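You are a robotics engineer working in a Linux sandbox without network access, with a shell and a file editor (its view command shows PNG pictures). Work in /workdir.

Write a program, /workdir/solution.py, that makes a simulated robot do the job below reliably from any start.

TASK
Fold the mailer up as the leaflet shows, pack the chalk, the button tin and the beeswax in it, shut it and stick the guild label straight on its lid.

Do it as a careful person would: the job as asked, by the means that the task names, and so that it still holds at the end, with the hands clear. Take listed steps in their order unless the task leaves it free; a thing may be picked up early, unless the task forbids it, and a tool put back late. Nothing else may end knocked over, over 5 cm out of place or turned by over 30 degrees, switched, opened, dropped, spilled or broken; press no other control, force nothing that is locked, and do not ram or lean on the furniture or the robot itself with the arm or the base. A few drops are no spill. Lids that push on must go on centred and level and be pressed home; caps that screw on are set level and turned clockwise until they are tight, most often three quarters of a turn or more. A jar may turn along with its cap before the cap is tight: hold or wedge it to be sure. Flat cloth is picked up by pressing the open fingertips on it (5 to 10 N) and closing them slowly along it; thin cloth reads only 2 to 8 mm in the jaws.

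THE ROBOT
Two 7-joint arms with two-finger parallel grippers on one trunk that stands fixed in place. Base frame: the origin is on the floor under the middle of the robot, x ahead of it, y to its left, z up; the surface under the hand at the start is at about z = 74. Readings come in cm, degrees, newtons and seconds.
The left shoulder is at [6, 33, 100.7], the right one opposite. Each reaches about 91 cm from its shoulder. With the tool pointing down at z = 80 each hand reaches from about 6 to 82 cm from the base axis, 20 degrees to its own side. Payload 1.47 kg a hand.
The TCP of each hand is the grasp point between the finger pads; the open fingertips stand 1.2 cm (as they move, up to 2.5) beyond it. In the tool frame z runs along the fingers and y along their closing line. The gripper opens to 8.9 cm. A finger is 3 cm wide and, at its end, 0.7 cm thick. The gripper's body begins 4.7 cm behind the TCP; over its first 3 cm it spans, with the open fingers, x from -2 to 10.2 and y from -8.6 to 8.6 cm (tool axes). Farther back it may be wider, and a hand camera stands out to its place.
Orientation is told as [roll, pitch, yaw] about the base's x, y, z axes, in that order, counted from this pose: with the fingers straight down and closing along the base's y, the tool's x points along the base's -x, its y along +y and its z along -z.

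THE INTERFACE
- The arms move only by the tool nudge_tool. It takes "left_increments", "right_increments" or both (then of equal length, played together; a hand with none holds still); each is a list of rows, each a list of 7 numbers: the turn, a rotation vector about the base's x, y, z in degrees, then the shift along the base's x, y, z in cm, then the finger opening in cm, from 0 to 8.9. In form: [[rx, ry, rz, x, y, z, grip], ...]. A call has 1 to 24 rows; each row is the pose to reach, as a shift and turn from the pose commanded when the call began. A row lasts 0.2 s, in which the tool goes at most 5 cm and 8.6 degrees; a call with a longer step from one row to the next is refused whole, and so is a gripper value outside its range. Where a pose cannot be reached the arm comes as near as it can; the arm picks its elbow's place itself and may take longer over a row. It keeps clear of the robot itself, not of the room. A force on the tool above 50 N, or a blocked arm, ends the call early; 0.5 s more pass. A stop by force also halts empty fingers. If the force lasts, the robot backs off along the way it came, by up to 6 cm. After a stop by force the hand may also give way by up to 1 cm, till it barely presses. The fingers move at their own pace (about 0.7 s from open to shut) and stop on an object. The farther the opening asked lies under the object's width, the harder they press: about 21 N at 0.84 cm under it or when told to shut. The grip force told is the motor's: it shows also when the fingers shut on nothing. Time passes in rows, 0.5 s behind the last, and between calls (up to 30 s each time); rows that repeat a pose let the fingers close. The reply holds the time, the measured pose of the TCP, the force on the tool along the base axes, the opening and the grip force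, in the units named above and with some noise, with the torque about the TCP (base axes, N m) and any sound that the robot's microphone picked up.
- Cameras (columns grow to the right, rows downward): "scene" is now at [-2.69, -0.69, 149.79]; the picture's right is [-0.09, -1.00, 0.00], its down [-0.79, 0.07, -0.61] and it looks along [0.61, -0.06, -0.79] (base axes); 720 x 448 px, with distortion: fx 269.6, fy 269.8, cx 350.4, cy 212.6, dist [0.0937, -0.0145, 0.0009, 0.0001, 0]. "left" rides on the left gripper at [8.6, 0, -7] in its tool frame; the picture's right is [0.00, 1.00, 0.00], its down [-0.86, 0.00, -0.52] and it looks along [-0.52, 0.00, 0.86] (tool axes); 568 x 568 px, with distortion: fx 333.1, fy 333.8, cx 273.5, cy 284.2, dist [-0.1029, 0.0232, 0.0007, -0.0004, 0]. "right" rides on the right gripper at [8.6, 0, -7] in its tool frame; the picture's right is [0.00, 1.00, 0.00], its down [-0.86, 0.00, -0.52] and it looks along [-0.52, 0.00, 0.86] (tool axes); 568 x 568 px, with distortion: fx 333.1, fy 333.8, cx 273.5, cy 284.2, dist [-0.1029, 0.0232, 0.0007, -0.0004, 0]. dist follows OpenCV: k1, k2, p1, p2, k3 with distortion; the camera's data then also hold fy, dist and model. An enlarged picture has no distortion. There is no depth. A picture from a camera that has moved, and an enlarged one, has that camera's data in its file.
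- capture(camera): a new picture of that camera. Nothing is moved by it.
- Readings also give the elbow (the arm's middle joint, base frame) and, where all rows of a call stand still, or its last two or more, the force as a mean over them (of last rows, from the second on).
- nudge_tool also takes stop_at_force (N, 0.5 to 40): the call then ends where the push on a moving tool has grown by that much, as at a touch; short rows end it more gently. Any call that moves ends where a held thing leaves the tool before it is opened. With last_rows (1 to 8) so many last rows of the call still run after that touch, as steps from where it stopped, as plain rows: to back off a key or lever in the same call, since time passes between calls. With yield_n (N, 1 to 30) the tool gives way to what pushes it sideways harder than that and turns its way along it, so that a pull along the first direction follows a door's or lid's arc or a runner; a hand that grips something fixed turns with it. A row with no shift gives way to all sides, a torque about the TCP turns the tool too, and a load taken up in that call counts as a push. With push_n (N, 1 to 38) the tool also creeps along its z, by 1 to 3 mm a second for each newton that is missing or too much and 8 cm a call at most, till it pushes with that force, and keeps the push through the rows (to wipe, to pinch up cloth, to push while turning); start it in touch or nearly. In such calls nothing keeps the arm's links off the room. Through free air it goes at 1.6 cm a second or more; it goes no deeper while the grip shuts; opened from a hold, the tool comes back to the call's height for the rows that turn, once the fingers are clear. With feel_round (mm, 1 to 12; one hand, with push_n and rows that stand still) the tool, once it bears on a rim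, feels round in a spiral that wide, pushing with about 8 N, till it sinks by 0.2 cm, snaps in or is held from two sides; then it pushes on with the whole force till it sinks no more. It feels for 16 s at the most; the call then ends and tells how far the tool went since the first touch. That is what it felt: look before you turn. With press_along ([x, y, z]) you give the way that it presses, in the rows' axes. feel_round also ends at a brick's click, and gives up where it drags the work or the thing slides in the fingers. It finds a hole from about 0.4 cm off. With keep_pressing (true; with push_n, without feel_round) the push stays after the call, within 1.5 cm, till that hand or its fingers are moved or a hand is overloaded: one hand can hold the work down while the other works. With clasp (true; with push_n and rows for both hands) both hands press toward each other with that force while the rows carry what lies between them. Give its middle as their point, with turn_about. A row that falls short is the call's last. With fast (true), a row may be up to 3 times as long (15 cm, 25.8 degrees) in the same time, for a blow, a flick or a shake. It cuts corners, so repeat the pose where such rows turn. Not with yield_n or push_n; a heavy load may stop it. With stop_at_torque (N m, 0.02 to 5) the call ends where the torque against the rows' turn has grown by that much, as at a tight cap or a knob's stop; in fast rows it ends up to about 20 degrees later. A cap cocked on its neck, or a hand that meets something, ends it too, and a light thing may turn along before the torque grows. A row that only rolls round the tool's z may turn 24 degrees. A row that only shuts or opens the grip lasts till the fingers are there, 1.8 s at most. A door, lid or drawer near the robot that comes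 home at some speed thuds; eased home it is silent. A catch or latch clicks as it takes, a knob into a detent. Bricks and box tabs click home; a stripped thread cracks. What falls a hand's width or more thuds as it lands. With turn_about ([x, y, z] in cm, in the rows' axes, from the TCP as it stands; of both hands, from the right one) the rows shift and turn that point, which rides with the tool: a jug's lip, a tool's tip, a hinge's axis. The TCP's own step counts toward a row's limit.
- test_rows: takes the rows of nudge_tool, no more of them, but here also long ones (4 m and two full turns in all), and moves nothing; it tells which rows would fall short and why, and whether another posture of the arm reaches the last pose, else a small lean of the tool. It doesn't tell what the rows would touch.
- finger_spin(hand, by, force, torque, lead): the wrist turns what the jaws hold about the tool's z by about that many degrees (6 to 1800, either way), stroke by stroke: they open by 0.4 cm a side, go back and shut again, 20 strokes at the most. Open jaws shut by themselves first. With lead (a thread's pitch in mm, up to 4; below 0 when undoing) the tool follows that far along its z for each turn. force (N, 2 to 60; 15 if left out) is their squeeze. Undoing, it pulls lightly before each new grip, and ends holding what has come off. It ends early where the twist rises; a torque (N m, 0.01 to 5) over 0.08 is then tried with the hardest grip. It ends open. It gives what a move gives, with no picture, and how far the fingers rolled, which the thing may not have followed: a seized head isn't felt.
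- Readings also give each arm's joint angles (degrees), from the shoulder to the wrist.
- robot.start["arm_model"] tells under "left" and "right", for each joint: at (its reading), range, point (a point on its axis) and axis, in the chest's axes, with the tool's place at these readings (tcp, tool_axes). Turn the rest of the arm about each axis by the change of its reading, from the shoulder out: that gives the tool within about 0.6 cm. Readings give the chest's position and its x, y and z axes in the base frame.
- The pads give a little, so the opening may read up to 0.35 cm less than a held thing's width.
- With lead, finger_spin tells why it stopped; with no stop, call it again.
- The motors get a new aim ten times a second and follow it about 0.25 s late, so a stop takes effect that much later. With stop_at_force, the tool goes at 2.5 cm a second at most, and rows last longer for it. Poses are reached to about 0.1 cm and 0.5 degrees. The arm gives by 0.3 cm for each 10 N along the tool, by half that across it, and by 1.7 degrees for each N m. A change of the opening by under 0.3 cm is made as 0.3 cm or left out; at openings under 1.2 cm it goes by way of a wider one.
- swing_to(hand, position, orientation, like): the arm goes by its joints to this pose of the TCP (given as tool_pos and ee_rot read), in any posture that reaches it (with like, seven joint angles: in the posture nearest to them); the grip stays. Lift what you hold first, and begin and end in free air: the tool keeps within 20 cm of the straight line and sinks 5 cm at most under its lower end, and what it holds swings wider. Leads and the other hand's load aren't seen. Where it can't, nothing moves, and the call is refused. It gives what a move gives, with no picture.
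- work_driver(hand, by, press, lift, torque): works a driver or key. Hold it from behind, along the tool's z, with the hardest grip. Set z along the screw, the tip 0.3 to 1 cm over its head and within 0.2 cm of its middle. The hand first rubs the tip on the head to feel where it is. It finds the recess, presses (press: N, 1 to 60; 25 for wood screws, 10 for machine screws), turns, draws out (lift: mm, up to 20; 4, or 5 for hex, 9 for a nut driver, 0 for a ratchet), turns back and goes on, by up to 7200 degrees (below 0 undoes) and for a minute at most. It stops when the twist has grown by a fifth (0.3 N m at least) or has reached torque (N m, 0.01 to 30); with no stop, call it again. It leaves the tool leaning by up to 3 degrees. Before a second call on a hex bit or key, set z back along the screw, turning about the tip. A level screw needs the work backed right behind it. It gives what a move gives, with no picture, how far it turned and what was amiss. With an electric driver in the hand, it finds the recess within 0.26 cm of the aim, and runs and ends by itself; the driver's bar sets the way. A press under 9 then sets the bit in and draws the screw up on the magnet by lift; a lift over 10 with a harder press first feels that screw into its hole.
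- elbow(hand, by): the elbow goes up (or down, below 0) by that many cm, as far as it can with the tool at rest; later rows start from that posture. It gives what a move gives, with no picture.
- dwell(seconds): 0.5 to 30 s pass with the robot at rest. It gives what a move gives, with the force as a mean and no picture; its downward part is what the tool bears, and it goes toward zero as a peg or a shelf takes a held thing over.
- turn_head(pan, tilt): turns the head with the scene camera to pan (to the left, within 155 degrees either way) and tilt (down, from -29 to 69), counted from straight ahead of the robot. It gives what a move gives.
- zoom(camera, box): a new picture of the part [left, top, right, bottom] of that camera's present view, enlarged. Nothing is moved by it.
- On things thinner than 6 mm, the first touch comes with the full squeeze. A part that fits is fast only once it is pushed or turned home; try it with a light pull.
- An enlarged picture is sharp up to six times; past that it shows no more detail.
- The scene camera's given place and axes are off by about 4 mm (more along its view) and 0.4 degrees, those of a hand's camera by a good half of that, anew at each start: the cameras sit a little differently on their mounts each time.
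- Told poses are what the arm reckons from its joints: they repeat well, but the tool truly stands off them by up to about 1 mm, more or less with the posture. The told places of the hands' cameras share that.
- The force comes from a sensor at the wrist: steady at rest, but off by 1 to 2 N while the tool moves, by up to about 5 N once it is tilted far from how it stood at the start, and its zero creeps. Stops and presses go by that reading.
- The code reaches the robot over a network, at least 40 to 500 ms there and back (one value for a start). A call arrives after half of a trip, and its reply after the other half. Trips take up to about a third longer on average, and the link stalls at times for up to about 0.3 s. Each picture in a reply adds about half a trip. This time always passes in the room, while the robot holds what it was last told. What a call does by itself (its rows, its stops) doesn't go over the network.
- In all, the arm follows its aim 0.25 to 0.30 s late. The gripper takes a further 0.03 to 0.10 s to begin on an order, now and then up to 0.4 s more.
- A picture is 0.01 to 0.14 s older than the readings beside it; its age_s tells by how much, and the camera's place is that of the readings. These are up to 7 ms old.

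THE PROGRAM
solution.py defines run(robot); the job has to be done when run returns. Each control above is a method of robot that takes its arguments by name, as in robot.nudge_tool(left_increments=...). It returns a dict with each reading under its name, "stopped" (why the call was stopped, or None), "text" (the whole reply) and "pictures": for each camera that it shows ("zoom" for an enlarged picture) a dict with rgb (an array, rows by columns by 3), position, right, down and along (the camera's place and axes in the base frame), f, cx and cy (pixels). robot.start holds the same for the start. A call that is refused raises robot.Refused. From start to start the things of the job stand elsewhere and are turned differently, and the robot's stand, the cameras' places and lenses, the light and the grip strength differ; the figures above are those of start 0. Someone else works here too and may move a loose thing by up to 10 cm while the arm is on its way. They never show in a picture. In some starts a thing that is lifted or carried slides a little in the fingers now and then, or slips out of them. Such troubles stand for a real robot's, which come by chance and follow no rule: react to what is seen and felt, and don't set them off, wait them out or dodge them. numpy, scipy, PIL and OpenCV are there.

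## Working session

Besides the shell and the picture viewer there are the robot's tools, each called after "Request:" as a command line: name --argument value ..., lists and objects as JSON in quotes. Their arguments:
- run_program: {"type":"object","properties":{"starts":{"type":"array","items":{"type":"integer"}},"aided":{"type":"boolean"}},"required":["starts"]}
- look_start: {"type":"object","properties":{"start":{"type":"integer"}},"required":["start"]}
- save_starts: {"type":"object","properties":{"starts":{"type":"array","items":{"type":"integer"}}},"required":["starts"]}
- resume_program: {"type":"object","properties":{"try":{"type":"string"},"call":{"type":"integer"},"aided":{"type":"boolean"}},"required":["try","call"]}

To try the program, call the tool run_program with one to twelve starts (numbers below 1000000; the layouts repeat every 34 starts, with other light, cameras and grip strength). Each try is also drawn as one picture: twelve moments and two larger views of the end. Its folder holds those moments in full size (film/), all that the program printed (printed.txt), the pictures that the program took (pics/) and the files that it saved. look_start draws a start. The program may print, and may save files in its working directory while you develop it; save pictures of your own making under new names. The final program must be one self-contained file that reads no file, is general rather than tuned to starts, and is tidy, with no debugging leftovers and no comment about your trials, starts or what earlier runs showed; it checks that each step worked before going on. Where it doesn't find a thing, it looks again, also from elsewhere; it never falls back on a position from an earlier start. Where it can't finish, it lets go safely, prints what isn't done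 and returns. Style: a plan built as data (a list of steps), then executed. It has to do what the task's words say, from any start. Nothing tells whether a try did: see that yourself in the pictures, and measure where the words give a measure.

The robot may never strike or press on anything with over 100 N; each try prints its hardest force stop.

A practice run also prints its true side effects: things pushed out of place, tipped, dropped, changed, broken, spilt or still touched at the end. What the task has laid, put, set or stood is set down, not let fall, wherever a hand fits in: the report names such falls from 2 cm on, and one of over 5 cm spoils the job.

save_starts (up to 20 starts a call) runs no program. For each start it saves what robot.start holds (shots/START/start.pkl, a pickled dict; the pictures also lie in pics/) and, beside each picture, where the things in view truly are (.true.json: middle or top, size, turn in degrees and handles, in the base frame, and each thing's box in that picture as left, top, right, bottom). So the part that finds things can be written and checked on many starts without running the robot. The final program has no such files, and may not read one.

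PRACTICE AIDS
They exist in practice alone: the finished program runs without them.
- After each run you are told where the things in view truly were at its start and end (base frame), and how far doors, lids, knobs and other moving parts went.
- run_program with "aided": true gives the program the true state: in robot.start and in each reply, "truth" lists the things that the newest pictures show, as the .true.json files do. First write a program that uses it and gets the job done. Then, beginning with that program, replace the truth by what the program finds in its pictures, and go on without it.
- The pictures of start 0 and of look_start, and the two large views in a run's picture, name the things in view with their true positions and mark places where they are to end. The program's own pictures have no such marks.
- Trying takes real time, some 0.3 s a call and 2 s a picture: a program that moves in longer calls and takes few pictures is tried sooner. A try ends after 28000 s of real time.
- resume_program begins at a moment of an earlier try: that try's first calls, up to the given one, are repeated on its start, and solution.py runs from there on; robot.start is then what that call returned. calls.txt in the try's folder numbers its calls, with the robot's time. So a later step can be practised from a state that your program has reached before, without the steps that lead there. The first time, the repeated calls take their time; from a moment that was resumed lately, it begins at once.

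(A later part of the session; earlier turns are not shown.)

```bash
cd /workdir && cat src/e_fold.py
```

```text
# ---------------------------------------------------------------- folding
# A crease springs back by almost half of its bend, so each one is bent well past square.

def ready(job, left=None, right=None):
    """Bring the hands to stances in free air, with their elbows up."""
    for hand, stance in ((job.left, left), (job.right, right)):
        if stance:
            hand.travel(hand.pose_of(stance))


def pinch(hand, stance, least=0.15):
    """Shut the jaws on card, at a stance."""
    hand.go(stance)
    if not least < hand.width < 1.6:
        raise Failed(f'the {hand.name} hand has not got hold of the mailer')


def fold_front_wall(job):
    """A closed finger cams the overhanging front wall up, while the other hand holds the base down."""
    left, right = job.left, job.right

    def finger(v, z, lean):
        c, s = cs(lean)
        return 4, v - 0.65 * c, z - 0.65 * s, 0, -lean, 90, 0

    def wall(angle, radius):
        c, s = cs(angle)
        return vec(-5.15 - radius * c - 0.14 * s, 0.14 + radius * s - 0.14 * c)

    def past_edge(angle, depth, lean, bite):
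        c, s = cs(lean)
        return finger(*wall(angle, 6.1 - bite) + (depth * s - 0.62 * c, -depth * c - 0.62 * s), lean)

    def on_face(angle, radius, lean):
        return finger(*wall(angle, radius), lean)

    ready(job, right=(12, -13, 13, 0, -7, 90, 0), left=(9, 2, 13, 0, 35, 0, 4))
    job.rig.go({right: [(12, -13, 10), (8, -13, 8)], left: [(7, 2, 8), (-3, 1.4, 1)]})
    left.press(26)
    right.go((4, -14.5, 4, 0, -28), past_edge(0, 3.2, 28, -1.2))
    right.go(*[past_edge(angle, depth, 28, bite) for angle, depth, bite in (
        (0, 3.2, 0), (0, 3.1, 0.3), (4, 2.9, 0.3), (10, 2.7, 0.3), (20, 2.4, 0.3), (30, 2.1, 0.2))], step=0.6)
    right.go(*[past_edge(angle, 1.8, lean, 0) for angle, lean in ((40, 27), (50, 26), (60, 25))],
            *[on_face(angle, 4.5, 25) for angle in range(70, 111, 10)],
            on_face(120, 4.5, 30), on_face(130, 4.5, 35), on_face(156, 4.5, 35), step=1)
    job.rig.dwell(3)
    right.go(on_face(120, 4.7, 30), on_face(100, 4.7, 25), on_face(80, 4.7, 25),
            (4, -9, 5), (4, -10, 14, 0, 0), (22, -8, 14))
    left.shift((0, 0, 2.5))
    left.go((4, 2, 12, 10, 10, 30), (18, -2, 14, 20, 0, 60))
    job.creases.update({'front': 80, 'left front ear': -9, 'right front ear': -9})
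    job.look()


def on_front(opening=0.0, radius=3.2, raised=0.0, angle=80):
    """The jaws astride the front wall, folded by an angle, with the base raised about the back crease."""
    c, s = cs(angle)
    v, z = -10.3 - radius * c, radius * s
    c, s = cs(raised)
    return (4 + (radius - 3.2) * 0.6, 5.15 + v * c + z * s, 0.14 - v * s + z * c,
            36, raised + angle - 90, 90, opening)


def start_back_crease(job):
    """Hold the back wall down and lift the base by the front wall; pressed flat again, it raises the lid."""
    left, right = job.left, job.right
    ready(job, left=(14, 8.2, 13, 35, 0, 90, 0), right=(10, -4, 13, 30, -10, 90, 4.5))
    right.go(on_front(4.5, 9.5), on_front(4.5), step=3)
    pinch(right, on_front())
    left.go((5, 8.2, 1.6, 40))
    left.press(10)
    right.go(*[on_front(raised=angle) for angle in range(5, 51, 5)])
    job.rig.dwell(1.5)
    right.go(*[on_front(raised=angle) for angle in range(45, 24, -5)])
    left.shift((0, 0, 1.5))
    left.go((19, 8.2, 12))
    right.go(*[on_front(raised=angle) for angle in range(20, -1, -5)])
    right.go(on_front(4.5))
    right.go(on_front(4.5, 10), (16, -3, 13))
    ready(job, right=(14.8, -1.5, 13, 45, 0, 90, 4))
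    right.go((14.8, -1.5, 1.8))
    right.press(22)
    job.creases['back'] = 17
    job.look('back')
    if job.creases['back'] < 9:
        raise Failed('the lid has not risen from the table')


def fold_back_wall(job):
    """Sweep the lid up with open jaws, then bend the back wall over with a closed finger."""
    left, right = job.left, job.right

    def astride(v, z, a=2.0):
        return a, v - OPEN / 2, z, 0, 0, 90, OPEN

    def lid_end(angle):
        return vec(5.15, -2.8) + 21.55 * vec(*cs(angle))

    def behind(angle, radius, lean):
        (c, s), (lean_c, lean_s) = cs(angle), cs(lean)
        return (2, 5.15 + radius * c + 0.14 * s + 0.65 * lean_c, 0.14 + radius * s - 0.14 * c - 0.65 * lean_s,
                0, lean, 90, 0)

    ready(job, left=(12, 20, 16, 0, 0, 90, OPEN))
    left.go(astride(26.6, 13, 5), astride(26.6, 8, 4), astride(26.6, 3.6, 4))
    left.go(*[astride(*lid_end(angle), a=4 if angle < 40 else 2) for angle in range(18, 110, 10)], step=3)
    left.go(*[astride(*lid_end(angle)) for angle in (95, 80, 65, 52)], astride(21.8, 15, 5), astride(21.8, 19.5, 5),
            (5, 22.3, 18.5, 0, -3, 90, 0), (5, 22.3, 18.5), (5, 22.5, 12.5, 0, 0))
    left.go(*[(2, *lid_end(angle) + (1.27, 0)) for angle in (48, 55, 65, 75, 85)], behind(95, 18.7, 0),
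            behind(105, 18.7, 5), behind(115, 18.5, 10), behind(120, 16, 15), behind(122, 4.8, 20), step=3)
    left.go(*[behind(angle, 4.6, 20) for angle in (132, 142, 160)], step=1)
    job.rig.dwell(3)
    left.go(behind(140, 4.7, 20), behind(125, 4.8, 20), behind(121, 16, 15), behind(115, 18.5, 10),
            behind(100, 18.7, 0), behind(80, 18.7, 0), (2, 11, 25), (18, 11, 25))
    right.shift((0, 0, 2.5))
    right.go((22, 0, 14, 30))
    job.creases.update({'back': 78, 'left back ear': -6, 'right back ear': -6})
    job.look('back')
    if job.creases['back'] < 62:
        raise Failed('the back wall does not stand')


def on_lid(angle, opening=0.0, radius=18.6, raised=0.0):
    """The jaws astride the end of the lid, with the back wall folded by an angle."""
    c, s = cs(angle)
    return 4.5 + (radius - 18.6) * 0.6, 5.15 + radius * c, 0.14 + radius * s + raised, 40, 90 - angle, 90, opening


def on_side_wall(opening=0.0, tilt=0.0, raised=0.0):
    """The jaws astride a locked side wall, with the mailer tilted about that wall's foot."""
    c, s = cs(tilt)
    return 9.46 - 0.47 * c + 3.3 * s, -0.5, 0.47 * s + 3.3 * c + raised, tilt, -20, 0, opening


def touching(point, normal, lean_a, lean_v, spin):
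    """The stance in which a closed finger touches, at a point, a face with a given normal."""
    corners = np.array([(x, y, -start) for half, _, outer, start in FINGER_PARTS
                        for x in (-half, 0, half) for y in (-outer, outer)])
    corners = corners @ (rx(-lean_v) @ ry(lean_a) @ down(90 - spin)).T
    normal = unit(normal)
    depth = corners @ normal
    contact = np.average(corners, 0, np.exp((depth.min() - depth) / 0.15))
    contact -= normal * (contact @ normal - depth.min())
    return (*(vec(*point) - contact), lean_a, lean_v, spin, 0)


def bend_ear(job, hand, stance_at):
    """Push an ear in and far over; stance_at gives the finger's stance for each of its angles."""
    hand.go(*map(stance_at, range(0, 151, 15)))
    job.rig.dwell(3)
    hand.go(*map(stance_at, (135, 115, 95, 75)))


def fold_right_ears(job):
    """The left hand holds the lid from here until the right wall is rolled in."""
    left, right = job.left, job.right
    angle = job.creases['back']
    ready(job, left=on_lid(angle, 7, 28), right=(22, 0, 14, 30, 0, 90, 0))
    left.go(on_lid(angle, 7, 24), on_lid(angle, 7), step=3)
    pinch(left, on_lid(angle))
    left.go(on_lid(77, raised=-0.1))
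    job.creases['back'] = 77
    job.look('back')
    for end, z in ((-1, 2.1), (1, 1.85)):
        def stance_at(ear):
            c, s = cs(ear)
            v = 5.15 + z * cs(80)[0] - 3.3 * s + 0.14 * c + 0.65 * np.clip((90 - ear) / 15, -1, 1)
            lean = (42, 0) if end < 0 else (np.interp(ear, (45, 110), (48, 46)), np.interp(ear, (30, 100), (0, -17)))
            return 10.1 + 3.3 * c + 0.14 * s, end * v, z, *lean, 90, 0

        right.go((17, 2 * end, 7, *stance_at(0)[3:]), (18, 9 * end, 6), (stance_at(0)[0], 9 * end, z))
        bend_ear(job, right, stance_at)
        right.go((15, 2.5 * end, 3), (17, 2 * end, 7))
    right.go((24, 0, 10, 45, 0))
    job.creases.update({'right front ear': 85, 'right back ear': 85})
    job.look('back')


def raise_outer_wall(hand):
    """From under the side flap, lift it until it stands."""
    def under(angle):
        lean, late = np.interp(angle, (15, 60), (45, 0)), np.interp(angle, (55, 88), (0, 1))
        (c, s), (lean_c, lean_s), half = cs(angle), cs(lean), np.interp(lean, (0, 8), (1.27, 1.6))
        return (9.3 + 13 * c - 2.4 * lean_s + half * lean_c, np.interp(angle, (15, 55, 88), (-3, -1.6, 2.3)),
                max(0.14 + 13 * s - 2.4 * lean_c - half * lean_s, 1.4) + 0.65 * late, lean, -24 * late, 2 * lean, 0)

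    hand.go(*map(under, (20, 25, 30, 37, 45, 52, 60, 70, 80, 88)), step=2)


def jaws(inner, outer, z, lean=24):
    """The jaws astride a side wall, with the pads at two values of a."""
    return (inner + outer) / 2, 2.3, z + 1.6 * cs(lean)[1], 0, -lean, 0, outer - inner


def roll_inner_wall(hand):
    """Roll the inner wall over the ears and draw it up against the outer wall."""
    def rolling(angle, opening):
        c, s = cs(angle)
        inner = 9.95 - 4.95 * s + 0.14 * c
        return jaws(inner, inner + opening, 6.3 + 4.95 * c + 0.14 * s)

    hand.go(rolling(10, 0), rolling(30, 0), rolling(30, 2.8), rolling(30, 5.6), rolling(30, 5.6), step=1.5)
    hand.go(rolling(45, 5.6), rolling(60, 5.6), rolling(75, 5.6), jaws(4.6, 10.2, 6.6), jaws(4.5, 10.1, 5.6), step=1)
    hand.go(jaws(4.6, 9.8, 4.6), jaws(4.9, 9.6, 3.4), jaws(5.3, 9.5, 2.2), jaws(5.8, 9.5, 1.2), jaws(6.3, 9.5, 0.8),
            step=0.6)
    hand.go(jaws(7.2, 9.5, 0.8), jaws(7.9, 9.5, 0.9), *[jaws(8.62, 9.37, 0.9)] * 3, step=0.5)


def press_wall(hand, inner, outer):
    """Bear down on a side wall's top with the palm, the pads at two values of a."""
    for z in (0.8, 0.4, 0.1, -0.15, -0.4, -0.65):
        hand.go(jaws(inner, outer, z, 33), step=0.25)
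        if hand.force[2] > 25:
            break
    hand.go(jaws(inner, outer, 1.2, 33), step=0.4)


def seat_tab(job, hand):
    """Press the wall until its tab clicks into the slot; the jaws ease first, to let the ears settle."""
    clicks = job.rig.clicks
    for inner in (8.55, 8.45, 8.62, 8.5):
        hand.go(jaws(8.15, 9.45, 1, 28), jaws(inner, 9.37, 1, 30), jaws(inner, 9.37, 1.2, 33), step=0.25)
        press_wall(hand, inner, 9.37)
        if job.rig.clicks > clicks:
            break
    hand.go(*[jaws(7.2, 10.7, 1.7, 33)] * 2)


def note_locked(job, side):
    job.creases.update({'front': 90, 'back': 90, 'lid': 0})
    job.creases.update({f'{side} {part}': 90 for part in ('front ear', 'back ear', 'outer', 'top', 'inner')})
    job.look('lid')


def lock_right_wall(job):
    left, right = job.left, job.right
    job.rig.go({left: [on_lid(80), on_lid(76, raised=6.5)], right: [(26, -3, 5, 45, 0, 90, 0), (25, -3, 1.4)]})
    right.go((21.5, -3, 1.4))
    left.go(on_lid(80), on_lid(86), on_lid(91, raised=-0.15), step=2)
    raise_outer_wall(right)
    roll_inner_wall(right)
    left.go(on_lid(91))
    left.go(on_lid(91, 5))
    left.go(on_lid(91, 5, 25), (12, -2, 22, 36, -5), on_front(4.5, 9.5), on_front(4.5))
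    pinch(left, on_front())
    left.go(on_front(angle=88.5), turn=2)
    seat_tab(job, right)
    left.go(*[on_front(4.5, angle=88.5)] * 2)
    job.rig.go({left: [on_front(4.5, 10, angle=90), (20, -6, 14)], right: [(9, -2, 9), (16, -4, 14)]})
    note_locked(job, 'right')


def fold_left_ears(job):
    """The right hand holds the right wall from here until the left one is locked."""
    left, right = job.left, job.right
    ready(job, left=(22, 0, 14, 30, 0, 90, 0), right=(11, -2, 13, 0, -20, 0, 3.5))
    right.go((9, -2, 12), on_side_wall(3.5))
    pinch(right, on_side_wall(), 0.6)
    right.go(on_side_wall(raised=-0.4))
    job.look('lid')
    for end in (-1, 1):
        def stance_at(ear, clear=0.0):
            c, s = cs(ear)
            point = (9 + 3.3 * c + (0.14 + clear) * s, end * (5.15 - 3.3 * s + (0.14 + clear) * c), 4.3)
            return touching(point, (s, end * c, 0), 70, -5, 100)

        outside = stance_at(0, 2)
        left.go((17, 2 * end, 7, *outside[3:]), (17, outside[1], outside[2] + 0.5), outside)
        bend_ear(job, left, stance_at)
        left.go((15, 2.5 * end, 4))
    left.go((19, 1, 7, 45, 0, 90))
    job.creases.update({'left front ear': 85, 'left back ear': 85})
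    job.look('lid')


def lock_left_wall(job):
    left, right = job.left, job.right
    job.rig.go({left: [(26, -3, 7, 45, 0, 90, 0), (25, -3, 4)], right: [on_side_wall(tilt=4), on_side_wall(tilt=9)]})
    left.go((25, -3, 1.4), (21.5, -3, 1.4))
    right.go(on_side_wall(tilt=4), on_side_wall(), on_side_wall(raised=-0.3), turn=3)
    raise_outer_wall(left)
    roll_inner_wall(left)
    seat_tab(job, left)
    right.go(on_side_wall(), on_side_wall(3.5), on_side_wall(3.5), jaws(7.2, 10.7, 1.7, 33))
    press_wall(right, 7.2, 10.7)
    job.rig.go({hand: [(9, -2, 9), (16, -4, 14), (24, -4, 18)] for hand in (left, right)})
    note_locked(job, 'left')


# ---------------------------------------------------------------- packing

# Where each item goes (u, v), and the tilt that keeps the gripper's knuckles off the side walls.
PACKING = {'button tin': (-4.7, 1.6, 15), 'beeswax': (4.9, 1.6, -15), 'chalk': (0, -0.4, 0)}


def pack(job, name):
    hand, box = job.left, job.box
    u, v, tilt = PACKING[name]

    def over(u, v, turn=0):
        return Place(box(u, v), box.yaw + turn)

    taken = pick_up(job, name, packing_grasps(name))
    if taken is None:
        put_aside(job, name, covered([box.world(flat(FOLDING_FLOOR))]))
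        taken = pick_up(job, name, packing_grasps(name))
    if taken is None:
        raise Failed(f'there is no hold on the {name} that fits into the mailer')
    grasp, place = taken
    height = CARD + grasp.width / 2 * abs(cs(tilt)[1])
    carry(hand, grasp, (place, 2.6, 0), (over(-25, -1, 15), 2.6, 0), (over(-22, -1, 15), 9, 0),
          (over(-12, -1), height + 10, tilt), (over(u, -0.5), height + 9, tilt), (over(u, v), height + 6, tilt))
    set_down(hand, grasp, over(u, v), height, tilt, gap=0.7)
    wide = hand.aim.opening
    hand.move(grasp.pose(over(u, v), wide, height + 6, tilt), grasp.pose(over(u, -1), wide, height + 10, tilt),
              grasp.pose(over(-25, -1, 15), wide, 13))
    del job.loose[name]


# ---------------------------------------------------------------- shutting

def on_rim(opening=0.0, raised=0.0, out=0.0):
    """The jaws astride the top of a side wall, near its front end."""
    return 8.99, -1.6 - 0.57 * out, 4.6 + 0.82 * out + raised, 0, -35, 0, opening


def hold_rim(hand):
    hand.travel(hand.pose_of(on_rim(3, 9)))
    hand.go(on_rim(3, 6), on_rim(3))
    pinch(hand, on_rim(), 0.6)
    hand.go(on_rim(raised=-0.3))


def free_rim(hand):
    hand.go(on_rim(), on_rim(3), on_rim(3))
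    hand.go(on_rim(3, out=7), (18, -5, 15, 10, -20))


def fold_tuck_flap(job):
    """Take the flap between almost shut jaws and turn it like a key."""
    hand = job.left

    def fork(angle, opening, out=0.0):
        (c, s), (lean_c, lean_s) = cs(angle), cs(55)
        radius = 2.4 + out * lean_c
        return 4.5 + out * lean_s, 5.15 - radius * s, 16.2 + radius * c, 55, -angle, 270, opening

    hold_rim(job.right)
    job.look('lid')
    ready(job, left=(22, 3, 26, 0, 0, 270, 5))
    hand.go(fork(0, 5, 8))
    hand.straighten()
    hand.go(fork(0, 5))
    hand.go(fork(0, 0.35), fork(0, 0.35))
    hand.go(*[fork(angle, 0.35) for angle in range(5, 111, 5)])
    job.rig.dwell(2)
    hand.go(*[fork(angle, 0.35) for angle in np.linspace(110, 58, 8)[1:]], fork(58, 3), fork(58, 3), fork(58, 3, 7))
    hand.go((24, 0, 24, 30, 0, 270, 0))
    job.creases['tuck'] = 58
    job.look('lid')


def fold_wing(job, side):
    """Push a wing in, then shut the jaws on it and the lid to bend it right over."""
    hand, holder = (job.left, job.right) if side == 'left' else (job.right, job.left)
    z, lean = 11.4, 65

    def pushing(angle, radius, clear=0.0):
        c, s = cs(angle)
        point = (8.2 + radius * c + (0.14 + clear) * s, 5.15 - radius * s + (0.14 + clear) * c, z)
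        return (*touching(point, (s, c, 0), lean, 0, 90)[:2], z, lean, 0, 90, 0)

    def astride(a, front, rear):
        return a + 1.6 * cs(lean)[0], (front + rear) / 2, z, lean, 0, 90, rear - front

    if holder.aim.opening > 0:
        hold_rim(holder)
    if hand.aim.opening == 0 and hand.width > 0.6:
        free_rim(hand)
    hand.travel(hand.pose_of((19, 3, 16, lean, 0, 90, 0)))
    job.look('lid')
    hand.go((17, 5, z + 3), (17, 8, z + 2), pushing(0, 4.5, 1.5))
    hand.go(*[pushing(angle, radius) for angle, radius in ((0, 4.5), (15, 4.5), (30, 4.4), (45, 4.2), (60, 4))],
            step=1.2)
    hand.go(astride(10.3, 2.3, 5.8), astride(10.3, 2.3, 5.8), astride(8.3, 2, 5.8), astride(6.5, 2.3, 5.6),
            astride(5, 2.4, 5.4), step=1)
    hand.go(astride(5, 3.1, 5.3), astride(5, 3.8, 5.3), astride(5, 3.8, 5.3))
    job.rig.dwell(2)
    hand.go(astride(5, 2.4, 5.7), astride(5, 2.4, 5.7), astride(8, 2, 5.8), astride(14, 2, 5.8), step=1.5)
    hand.go((20, 3, 16))
    job.creases[f'{side} wing'] = 89
    job.look('lid')


def shut_lid(job):
    """One open jaw leads the tuck flap in behind the front wall while the other brings the lid down."""
    hand = job.right

    def across_corner(lid, tuck, on_lid_at, on_tuck_at):
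        c, s = cs(lid)
        along, normal = vec(-c, s), vec(s, c)
        corner = vec(5.15, 6.24) + 9.96 * along
        c, s = cs(tuck)
        first = corner - on_lid_at * along + 0.14 * normal
        second = corner + on_tuck_at * (along * c - normal * s) + 0.14 * (normal * c + along * s)
        return 3, *(first + second) / 2, 0, -heading(first - second), 90, norm(first - second)

    def leading(lid):
        return across_corner(lid, *[np.interp(lid, (27, 60, 90), values)
                                    for values in ((120, 116, 112), (3.3, 3.2, 1.7), (3, 3.8, 4.3))])

    def on_top(lid, from_end=3.0, raised=0.0):
        c, s = cs(lid)
        radius = 9.96 - from_end
        return 3, 2.65 - radius * c + 0.14 * s, 6.24 + radius * s + 0.14 * c + raised, 0, 0, 90, 5

    if job.left.aim.opening == 0:
        free_rim(job.left)
    ready(job, left=(22, -8, 16, 0, 0, 45, 3), right=(16, 3, 25, 20, 0, 90, 4.6))
    job.look('lid')
    hand.go((3, 3.6, 23, 0, 0), (3, 3.9, 19.5, 0, 0, 90, 4))
    hand.go((3, 3.5, 16.3, 0, 0, 90, 4.4), *map(leading, (90, 82, 75, 67, 60, 52, 45, 38, 32, 26)), step=1)
    hand.go(on_top(25, 3.3), on_top(15), on_top(8), step=0.7)
    hand.go(on_top(3), on_top(0), on_top(0, raised=-0.3), step=0.3)
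    job.rig.dwell(2)
    hand.go(on_top(0, raised=2), step=1)
    hand.go(on_top(0, raised=9), (22, 0, 18))
    job.creases.update({'lid': 90, 'tuck': 90})
    job.look('lid')
    if job.creases['lid'] < 84:
        raise Failed('the lid does not stay shut')
```

```bash
cd /workdir && cat src/f_label.py; cat dev/wrap.py; cat dev/mk; cat dev/lg
```

```text
# ---------------------------------------------------------------- the label

LABEL_GRIP = -0.78      # v of the fingertips on the label: just short of the feeder's lip
LIP_TOUCH = -0.3        # v of the slightly open fingertips when the lower one meets that lip


def at_label(place, side, v, z, opening=0.0, roll=0.0):
    """The jaws, one above the other and pitched by 30 degrees, at the front edge of a label."""
    along, across = vec(0, cs(30)[0], -cs(30)[1]), vec(side, 0, 0)
    rotation = place.axes @ np.column_stack([across, np.cross(along, across), along]) @ rz(roll)
    return tips_at(place(0, v, z), rotation, opening)


def label_goal(job):
    return Place(job.box(1, 0.15), job.box.yaw)


def label_posture(hand, place, side, heights):
    """The cost and the joints of the best posture from which a label is reached at all heights."""
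    for cost, joints in hand.linkage.postures(at_label(place, side, -5, heights[0])):
        lower = [hand.linkage.solve(at_label(place, side, v, z), joints) for v in (-5, 0) for z in heights]
        if all(other is not None and hand.linkage.margins(other).min() > 2 for other in lower):
            return cost + sum(np.maximum(0, 12 - hand.linkage.margins(other)).sum() for other in lower), joints
    return np.inf, None


def face_label(job):
    """Bring the right hand in front of the label. Gives the label's place and the camera's side."""
    hand = job.right
    for _ in range(4):
        job.hands_aside()
        place = job.find('label')
        place = job.find('label', job.rig.close_up(place(0, 0, 7.6), 12))
        options = {side: label_posture(hand, place, side, (15, 7.3)) for side in (1, -1)}
        side = min(options, key=lambda s: options[s][0] + label_posture(hand, label_goal(job), s, (16, 7.2))[0])
        if options[side][1] is None:
            raise Failed('the label is out of reach')
        hand.grip(2.5)
        hand.fly(at_label(place, side, -5, 15), options[side][1])
        seen = find_thing(hand.picture(), 'label', distances(covered([place.world(flat(ring(1, 6)))])) < 4)
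        if seen and norm(seen.origin - place.origin) < 1.2 and abs(seen.yaw - place.yaw) < 6:
            return Place((seen.origin + place.origin) / 2, place.yaw), side
    raise Failed('the label does not stay in one place')


def feel_lip(hand, place, side):
    """The label's place, set right by touching the feeder's lip beneath it."""
    hand.move(at_label(place, side, -5, 7.4, 2.5), at_label(place, side, -1.6, 7.4, 2.5),
              at_label(place, side, LIP_TOUCH - 0.8, 7.75, 1.2), step=2)
    unloaded = hand.force
    for v in np.arange(-0.6, 0.7, 0.15):
        hand.move(at_label(place, side, LIP_TOUCH + v, 7.75, 1.2))
        if place.axes[:, 1] @ (unloaded - hand.force) > 2.5:
            return Place(place(0, place.local(hand.tips())[1] - LIP_TOUCH), place.yaw)
    return place


def take_label(job):
    """Pinch the label's free edge, and rock it until it comes off the feeder."""
    hand = job.right
    place, side = face_label(job)
    place = feel_lip(hand, place, side)

    def gripping(v=0.0, z=0.0, opening=0.0, roll=0.0):
        return at_label(place, side, LABEL_GRIP + v, 7.46 + z, opening, roll)

    hand.move(gripping(-0.1, 0.1, 1.2))
    unloaded = hand.force
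    for depth in (0, 0.1, -0.1, 0.2):
        hand.move(gripping(depth, opening=1), *[gripping(depth)] * 4)
        for roll in (8, -8, 14, -14, 17) if hand.width < 0.2 else ():
            hand.move(gripping(depth, roll=roll), turn=2)
            hand.move(gripping(depth), turn=2)
            hand.move(gripping(depth - 0.3, 0.3), step=0.3)
            if norm(hand.force - unloaded) < 4:
                hand.laden = True
                hand.move(gripping(-3, 3), step=1)
                hand.move(gripping(-5, 9))
                job.label_side = side
                return
            hand.move(gripping(depth), step=0.3)
        hand.move(*[gripping(depth, opening=2.5)] * 3)
    raise Failed('the label does not come off its feeder')


def see_label(picture, place, z, pitch=0):
    """Where a picture shows the label near a place; it is at z, and dips by about a pitch, where it was gripped."""
    size = int(picture.scale(place(0, 0, z)) * 0.6) | 1
    paper = cv2.morphologyEx(picture.mask('label').astype(np.uint8), cv2.MORPH_CLOSE, np.ones((size, size))) > 0
    sheet = flat(SHAPES['label'].outline) - (0, LABEL_GRIP, 0)

    def solids(values):
        return [Place(values[:2], values[2]).world(sheet @ rx(values[3]) + (0, LABEL_GRIP, z))]

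    score = paper * 1.0 - ((picture.mask('card') | picture.mask('wood')) & ~paper)
    best = picture.fit(score, solids, (*place.origin[:2], place.yaw, pitch), (0.4, 0.4, 3, pitch / 5))
    if paper[picture.silhouette(solids(best)) > 0].mean() < 0.4 or norm(best[:2] - place.origin[:2]) > 3:
        raise Failed('the label is not where it should be')
    return Place(best[:2], best[2])


def stick_label(job):
    """Lay the label on the lid, and tack its far edge down with the left hand before letting go."""
    left, right, side = job.left, job.right, job.label_side
    job.look('lid')
    goal = label_goal(job)
    right.fly(at_label(goal, side, -5, 16), label_posture(right, goal, side, (16, 7.2))[1])
    right.move(at_label(goal, side, LABEL_GRIP, 9.5))
    ready(job, left=(16, 4, 20, 40, 5, 90, 0))
    left.go((5, 3.5, 15))
    seen = see_label(left.picture(), goal, 9.5, 30)
    skew = goal.yaw - seen.yaw
    aim = Place(goal.origin + rz(skew) @ (goal.origin - seen.origin), goal.yaw + skew)
    right.move(at_label(aim, side, LABEL_GRIP, 9.5))
    right.move(at_label(aim, side, LABEL_GRIP, 7.2), step=0.4)
    right.laden = False
    left.go((2, 2.3, 10, 25, 15), (-1, 2.3, 7.6))
    left.go((-1, 2.3, 6.15), step=0.3)
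    right.move(*[at_label(aim, side, LABEL_GRIP, 7.5, 0.8)] * 3)
    right.shift(-4 * right.aim.rotation[:, 2], step=0.4)
    right.shift(job.box.axes @ (0, -2, 4))
    right.shift(job.box.axes @ (18, 0, 6))
    left.go((-1, 2.3, 9), (2, 0, 9, 0, 0))


def rub_label_down(job):
    hand = job.left
    for u, v in itertools.product((1, -1.8, 3.8), (2.15, 0.15, -1.85)):
        hand.go((-u, v, 7.5, 0, 0, 90, 0), (-u, v, 6.5))
        hand.move(*[hand.aim] * 5, push_n=10)
        hand.go((-u, v, 7.5))
    job.hands_aside()
    job.look('lid')
    seen = see_label(job.rig.close_up(job.box(0, 0, 6.4), 10), label_goal(job), 6.4)
    u, v, _ = job.box.local(seen.origin)
    if abs(wrap(seen.yaw - job.box.yaw)) > 5 or abs(u) > 4 or abs(v) > 2:
        raise Failed('the label is not straight on the lid')




# ======== dev wrapper
import pickle, os, re, sys, time, traceback
TR={}; FRESH={}; NCALL=[0]; LOG=open('log.txt','a',buffering=1); J=[None]; NP=[0]
def log(*a): print(*a,file=LOG)
def ang(): return ' '.join(f"{''.join(w[0] for w in k.split()[1:]) if len(k.split())>2 else k.split()[1]}={t['now']:.0f}" for k,t in sorted(FRESH.items()) if abs(t.get('now',0))>=1.5)
def variant(n):
    m=re.search(r'start(\d+)',os.getcwd()); return (int(m.group(1))//34)%n if m else 0
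_call=Rig.call
def call(self,control,**k):
    f=sys._getframe(1); st=[]
    while f:
        if f.f_code.co_name not in ('call','play','move','go','<lambda>','swing','shift','attempt','run','<module>','grip','_look','look','<dictcomp>','<listcomp>','fly','travel','press','dwell','ready','pinch') and f.f_code.co_filename==call.__code__.co_filename: st.append(f'{f.f_code.co_name}:{f.f_lineno-f.f_code.co_firstlineno}')
        f=f.f_back
    try: r=_call(self,control,**k)
    except self.robot.Refused as e: log('  REFUSED',control,*st[:2],str(e)[:150]); raise
    NCALL[0]+=1
    for t in r.get('truth',[]):
        o=TR.get(t['name'])
        if o and t['name'] in ('mailer','label feeder',*ITEMS) and norm(vec(*o['centre'])-t['centre'])>1.5: log('  MOVED',t['name'],o['centre'],o['yaw'],'>',t['centre'],t['yaw'])
    if 'truth' in r: FRESH.clear(); FRESH.update({t['name']:t for t in r['truth']}); TR.update(FRESH)
    if control in('nudge_tool','swing_to','dwell'):
        hs=[h for h in (self.left,self.right) if h.name+'_increments' in k or k.get('hand')==h.name or control=='dwell']; B=self.box or Place((0,0),0); s=''
        for h in hs:
            p=B.local(h.tips()); F=h.force@B.axes; s+=f" {h.name[0]}({h.side*p[0]:.2f},{p[1]:.2f},{p[2]:.2f}) F({h.side*F[0]:.0f},{F[1]:.0f},{F[2]:.0f}) w{h.width:.2f}"
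            t=TR.get('guild label')
            if st and st[0].startswith(('feel_lip','take_label')) and t:
                if 'lab' not in TR: TR['lab']=dict(t)
                L=Place(TR['lab']['centre'],TR['lab']['yaw']); s=f" L{L.local(h.tips()).round(2)} F{(h.force@L.axes).round(1)} w{h.width:.2f} lab{L.local(t['centre']).round(1)} {t['yaw']-L.yaw:.0f}"
            m=h.linkage.margins(h.joints)
            if m.min()<8: s+=f' J{m.argmin()+1}!{m.min():.0f}'
        ex=[l[:140] for l in r['text'].split('\n') if l and not l.startswith(('clock','left_','right_','chest','head pan','left joints allow','right joints allow')) and 'stops so far' not in l]
        log(f"{NCALL[0]} t{r['clock']:.0f}",control[:2],st[0] if st else '',s,ang(),*(['>>']+ex if ex else []))
    return r
Rig.call=call
_init=Picture.__init__
def init(self,data,e=0):
    _init(self,data,e); NP[0]+=1; self.n=NP[0]; f=sys._getframe(2).f_code.co_name
    if SAVE: pickle.dump(dict(rgb=cv2.imencode('.png',self.rgb)[1],eye=self.eye,axes=self.axes,focus=self.focus,centre=self.centre,distortion=self.distortion,extra=dict(truth=dict(TR),creases=dict(J[0].creases),box=J[0].box and (J[0].box.origin,J[0].box.yaw))),open(f'p{NCALL[0]:03d}_{f}.pkl','wb'))
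Picture.__init__=init
def terr(n,p,per=360):
    t=TR.get({'label':'guild label'}.get(n,n))
    if p is None or not t: return f'{n}: {p and p.origin[:2].round(1)}'
    return f"{n}: err {(p.origin[:2]-t['centre'][:2]).round(2)} {wrap(p.yaw-t['yaw'],per):.1f}"
_ft=find_thing
def find_thing(pic,name,within=1):
    p=_ft(pic,name,within); log('  see',terr(name,p,{'chalk':180,'beeswax':60,'button tin':1e-6}.get(name,360))); return p
_fm=fit_mailer
def fit_mailer(pic,place,angles,free=()):
    r=_fm(pic,place,angles,free); log('  see',terr('mailer',r[0]),r[0].origin[:2].round(2),round(r[0].yaw,1),{k:round(v) for k,v in r[1].items()},'misfit',round(r[2],1),'|',ang()); return r
_fe=finger_error
def finger_error(*a):
    e=_fe(*a); log('  fingers',e.round(2)); return e
_sl=see_label
def see_label(*a):
    p=_sl(*a); log('  see held',terr('label',p),TR.get('guild label',{}).get('foot_top_z'),'box yaw',round(J[0].box.yaw,1),'label',round(p.yaw,1),J[0].box.local(p.origin).round(2)); return p
SAVE=True; RESUME=None; STOP=None
def run(robot):
    first=0
    if RESUME:
        job,first,NCALL[0]=load(RESUME); job.rig.robot=robot
    else: job=Job(robot)
    J[0]=job
    for index,step in list(enumerate(PLAN))[first:STOP]:
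        dump(job,index); log('==',index,step.what,'call',NCALL[0])
        if not attempt(job,step): print('FAILED at',index,step.what,'call',NCALL[0]); break
    else: dump(job,index+1); print('done; call',NCALL[0])
    after(job)
def after(job): pass
class P(pickle.Pickler):
    def persistent_id(s,o):
        if isinstance(o,type) and globals().get(o.__name__) is o and o.__name__!='Rotation': return o.__name__
        if o is J[0].rig.robot: return 'robot'
class U(pickle.Unpickler):
    def persistent_load(s,i): return globals().get(i)
def dump(job,index):
    job.rig.reply={k:v for k,v in job.rig.reply.items() if k!='pictures'}
    P(open(f'state{index}.pkl','wb')).dump((job,index,NCALL[0]))
def load(f): return U(open(f,'rb')).load()
#!/bin/bash
# mk            -> final solution.py ;  mk 'python lines' -> with the dev wrapper
cd /workdir; cat src/*.py > solution.py
if [ $# -gt 0 ]; then cat dev/wrap.py >> solution.py; for a in "$@"; do if [ -f "$a" ]; then cat "$a"; else echo "$a"; fi >> solution.py; done; fi
python3 -m py_compile solution.py && echo built
#!/usr/bin/env python3
"lg run [fromstep [tostep]] [keep-regex]: compact log"
import sys,re,glob
f=glob.glob(f'/workdir/runs/{sys.argv[1]}*/log.txt'); a=int(sys.argv[2]) if len(sys.argv)>2 else 0; b=int(sys.argv[3]) if len(sys.argv)>3 else 99
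keep=sys.argv[4] if len(sys.argv)>4 else None
for g in sorted(f):
    if len(f)>1: print('#####',g.split('/')[-2])
    k=-1; last={}
    for l in open(g):
        l=l.rstrip()
        if l.startswith('=='): k=int(l.split()[1])
        def sub(m):
            n,x=m.group(1),int(m.group(2)); o=last.get(n)
            if o is not None and abs(o-x)<2: return ''
            last[n]=x; return m.group(0)
        if 'chain' not in l: l=re.sub(r' ([a-z]+)=(-?\d+)(?= |$)',sub,l)
        l=l.replace('-0,','0,').replace('-0)','0)').replace(' F(0,0,0)','').replace(' nu ',' ').replace('  ',' ')
        if a<=k<=b and (not keep or l.startswith('==') or re.search(keep,l)): print(l[:230])
```

```bash
cd /workdir && dev/lg 074_start103 3 5; dev/lg 074_start109 5 5
```

```text
== 3 start the back crease call 99
100 t173 sw start_back_crease:3 l(14.03,8.22,12.99) F(0,0,1) w4.00
101 t174 start_back_crease:3 l(14.02,8.20,12.97) w0.00
102 t176 sw start_back_crease:3 r(9.96,-3.98,12.85) w0.00
103 t177 start_back_crease:3 r(10.01,-4.00,12.95) w4.53
104 t179 start_back_crease:4 r(3.97,-5.73,3.23) F(0,1,0) w4.53
105 t180 start_back_crease:5 r(4.09,-5.74,3.33) F(0,1,0) w0.28 fw=80
106 t182 start_back_crease:6 l(4.97,8.29,1.63) w0.00
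107 t184 start_back_crease:7 l(5.00,8.25,1.22) F(2,-3,10) w0.00
 MOVED mailer [48.9, 1.7, 74.2] -90.0 > [50.8, 1.6, 78.3] -89.0
108 t186 start_back_crease:8 r(4.15,0.47,10.49) F(2,-2,-1) w0.28 bw=44 fw=83 lid=3
109 t188 dw start_back_crease:9 l(4.99,8.47,1.33) F(1,0,10) w0.00 r(4.13,0.52,10.45) F(2,-1,-2) w0.28 bw=46
 MOVED mailer [50.8, 1.6, 78.2] -90.0 > [49.5, 1.8, 76.4] -90.0
110 t190 start_back_crease:10 r(3.98,-3.25,7.69) F(0,3,-2) w0.31 bw=25 fw=79
111 t191 start_back_crease:11 l(4.97,8.15,2.11) w0.00
112 t192 start_back_crease:12 l(18.98,8.09,11.99) w0.00
 MOVED mailer [49.4, 1.8, 76.5] -90.0 > [48.9, 1.8, 74.2] -90.0
113 t194 start_back_crease:13 r(4.03,-5.72,3.31) F(0,1,0) w0.28 bw=18
114 t195 start_back_crease:14 r(3.95,-5.73,3.20) w4.50
115 t197 start_back_crease:15 r(16.01,-3.02,13.01) w4.50
116 t198 sw start_back_crease:16 r(14.87,-1.48,13.07) F(0,1,0) w4.50
117 t199 start_back_crease:16 r(14.82,-1.48,13.02) F(0,1,0) w4.00
118 t200 start_back_crease:17 r(14.80,-1.57,1.75) w4.00
119 t202 start_back_crease:18 r(14.77,-1.49,1.23) F(2,-6,22) w4.19
 see mailer: err [ 0.1 -0.18] 0.5 [48.3  1.22] -88.5 {'back': 16} misfit 0.0 |
== 4 fold the back wall up call 120
121 t204 sw fold_back_wall:15 l(12.02,19.96,14.83) w0.00
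122 t206 fold_back_wall:15 l(12.02,19.97,16.07) w8.87
123 t208 fold_back_wall:16 l(4.00,22.10,3.61) w8.87 bw=14
124 t213 fold_back_wall:17 l(1.99,-5.93,17.68) F(1,1,1) w8.87 lid=9 tf=3
125 t217 fold_back_wall:18 l(4.95,22.56,13.81) F(0,0,1) w0.00
126 t222 fold_back_wall:20 l(2.02,3.46,4.09) F(0,2,2) w0.00 bw=117
127 t223 fold_back_wall:22 l(1.99,2.20,2.71) F(2,5,17) w0.00 bw=140 lbe=-5 rbe=-6
128 t227 dw fold_back_wall:23 l(1.96,1.96,2.42) F(2,4,14) w0.00 r(14.19,-1.15,1.25) F(0,-5,21) w4.12 bw=145 lbe=-19 rbe=-19
129 t231 fold_back_wall:24 l(17.90,11.03,25.01) w0.00 bw=80 rbe=-5
130 t232 fold_back_wall:26 r(14.24,-1.21,2.82) F(0,1,0) w4.00 >> stopped in row 1 (right hand): the held thing left the tool; the commanded pose is now the measured one
131 t233 fold_back_wall:26 r(14.20,-1.21,3.79) F(0,0,-1) w4.00
132 t235 fold_back_wall:27 r(22.05,-0.05,13.94) w4.00
 see mailer: err [ 0.  -0.08] 0.1 [48.1  1.32] -87.9 {'back': 82} misfit 0.0 |
== 5 fold the right ears in call 133
134 t237 sw fold_right_ears:4 l(9.68,9.19,27.39) F(0,0,1) w0.00
135 t239 fold_right_ears:4 l(10.11,9.21,27.82) w7.04
136 t240 sw fold_right_ears:4 r(22.06,-0.02,14.08) F(0,1,0) w4.00
137 t241 fold_right_ears:4 r(22.04,-0.02,14.05) F(0,1,0) w0.00
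138 t243 fold_right_ears:5 l(4.50,7.83,18.54) w7.04 lbe=-5
139 t244 fold_right_ears:6 l(4.87,7.89,18.96) F(0,0,1) w0.28
140 t245 fold_right_ears:7 l(4.53,9.41,18.23) F(0,0,2) w0.31 bw=76
 see mailer: err [0.05 0.02] 0.2 [48.05 1.32] -87.8 {'back': 78} misfit 0.0 |
142 t247 fold_right_ears:17 r(13.38,-9.04,2.10) F(0,1,0) w0.00
143 t250 bend_ear:2 r(7.34,-3.10,2.11) F(1,1,0) w0.00 rfe=142
144 t254 dw bend_ear:3 l(4.51,9.44,18.18) F(0,0,1) w0.28 r(7.35,-3.09,2.09) F(1,1,0) w0.00 fw=76 rfe=139
145 t255 bend_ear:4 r(11.12,-3.01,2.11) F(0,0,-1) w0.00 rfe=79
146 t256 fold_right_ears:19 r(17.04,-2.01,7.02) w0.00
147 t258 fold_right_ears:17 r(13.41,9.07,1.84) F(0,0,-1) w0.00
 MOVED mailer [47.9, 1.4, 74.2] -88.0 > [43.9, 3.3, 76.3] -90.0
148 t261 bend_ear:2 r(7.78,2.99,1.63) F(6,1,-3) w0.00 bw=69 lid=2 rbe=44 tf=14
149 t264 dw bend_ear:3 l(4.90,9.50,18.29) F(6,0,3) w0.31 r(7.78,2.98,1.63) F(6,1,-3) w0.00
 MOVED mailer [43.9, 3.3, 76.3] -90.0 > [45.2, 2.4, 75.0] -89.0
150 t266 bend_ear:4 r(11.04,2.90,1.87) F(0,1,-1) w0.00 rbe=33 row=2 tf=9
151 t267 fold_right_ears:19 r(17.00,1.98,6.96) F(0,1,-1) w0.00 rbe=22
152 t268 fold_right_ears:20 r(24.00,-0.07,10.05) F(0,0,-1) w0.00
 see mailer: err [ 0.53 -0.1 ] -1.4 [46.03 2.3 ] -90.4 {'back': 71} misfit 9.3 |
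154 t270 let_go:7 l(4.40,9.37,18.14) w2.29 tf=2
155 t271 let_go:8 l(9.00,10.65,23.25) w2.29
156 t273 let_go:9 l(14.99,10.82,31.25) w2.29
157 t274 let_go:7 r(23.94,-0.06,9.97) F(0,1,0) w2.01
158 t275 let_go:8 r(28.86,-0.05,14.92) F(0,1,0) w2.01
159 t276 let_go:9 r(34.84,-0.27,22.88) F(0,1,-1) w2.01
== 5 fold the right ears in call 132
133 t265 sw fold_right_ears:4 l(9.75,8.42,27.52) F(1,0,-2) w0.00
134 t267 fold_right_ears:4 l(10.13,8.46,27.95) F(1,0,-2) w6.99
135 t268 sw fold_right_ears:4 r(22.01,-0.01,14.01) w3.88
136 t270 fold_right_ears:4 r(21.99,-0.02,13.98) w0.00
137 t271 fold_right_ears:5 l(4.48,7.36,18.60) F(1,1,-1) w6.99
138 t273 fold_right_ears:6 l(4.89,7.46,19.01) F(0,1,-1) w0.27
139 t274 fold_right_ears:7 l(4.54,9.40,18.18) F(0,1,0) w0.27 bw=77
 see mailer: err [-0.07 0.05] 0.3 [45.13 0.95] -87.7 {'back': 78} misfit 0.0 |
141 t277 fold_right_ears:17 r(13.37,-9.04,2.01) w0.00
142 t280 bend_ear:2 r(7.39,-3.10,2.15) F(1,0,0) w0.00 rfe=143
143 t284 dw bend_ear:3 l(4.36,9.41,18.18) F(1,0,-2) w0.27 r(7.39,-3.09,2.14) F(1,0,0) w0.00
144 t285 bend_ear:4 r(11.12,-3.00,2.11) F(0,0,-1) w0.00 rfe=82
145 t287 fold_right_ears:19 r(17.07,-2.03,6.98) w0.00
146 t289 fold_right_ears:17 r(13.39,9.02,1.83) w0.00
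 MOVED mailer [45.1, 0.9, 74.2] -88.0 > [40.9, 3.1, 76.4] -90.0
147 t292 bend_ear:2 r(7.68,3.01,1.71) F(5,0,-2) w0.00 J7!5 bw=70 lid=2 rbe=44 rlw=-4 row=2 tf=14
148 t296 dw bend_ear:3 l(4.64,9.47,18.22) F(5,0,0) w0.30 r(7.66,3.02,1.71) F(5,0,-2) w0.00 J7!5
 MOVED mailer [40.9, 3.1, 76.4] -90.0 > [42.2, 2.4, 75.2] -90.0
149 t298 bend_ear:4 r(11.06,2.93,1.82) F(0,0,-1) w0.00 rbe=28 row=4 tf=9
150 t299 fold_right_ears:19 r(17.00,1.98,7.05) F(0,1,0) w0.00 rbe=23
151 t300 fold_right_ears:20 r(23.92,-0.07,9.98) w0.00
 see mailer: err [ 0.8 -0.2] -1.3 [43.  2.2] -91.3 {'back': 71} misfit 9.1 |
153 t302 let_go:7 l(4.30,9.39,18.09) F(0,0,-1) w2.28
154 t304 let_go:8 l(8.84,10.61,23.25) F(0,0,-2) w2.28
155 t306 let_go:9 l(14.79,10.89,31.26) F(0,1,-2) w2.28
156 t307 let_go:7 r(23.97,0.01,9.94) F(0,0,-1) w2.01
157 t308 let_go:8 r(28.95,-0.04,14.90) w2.01
158 t310 let_go:9 r(34.98,-0.32,22.94) F(1,0,0) w2.01
```

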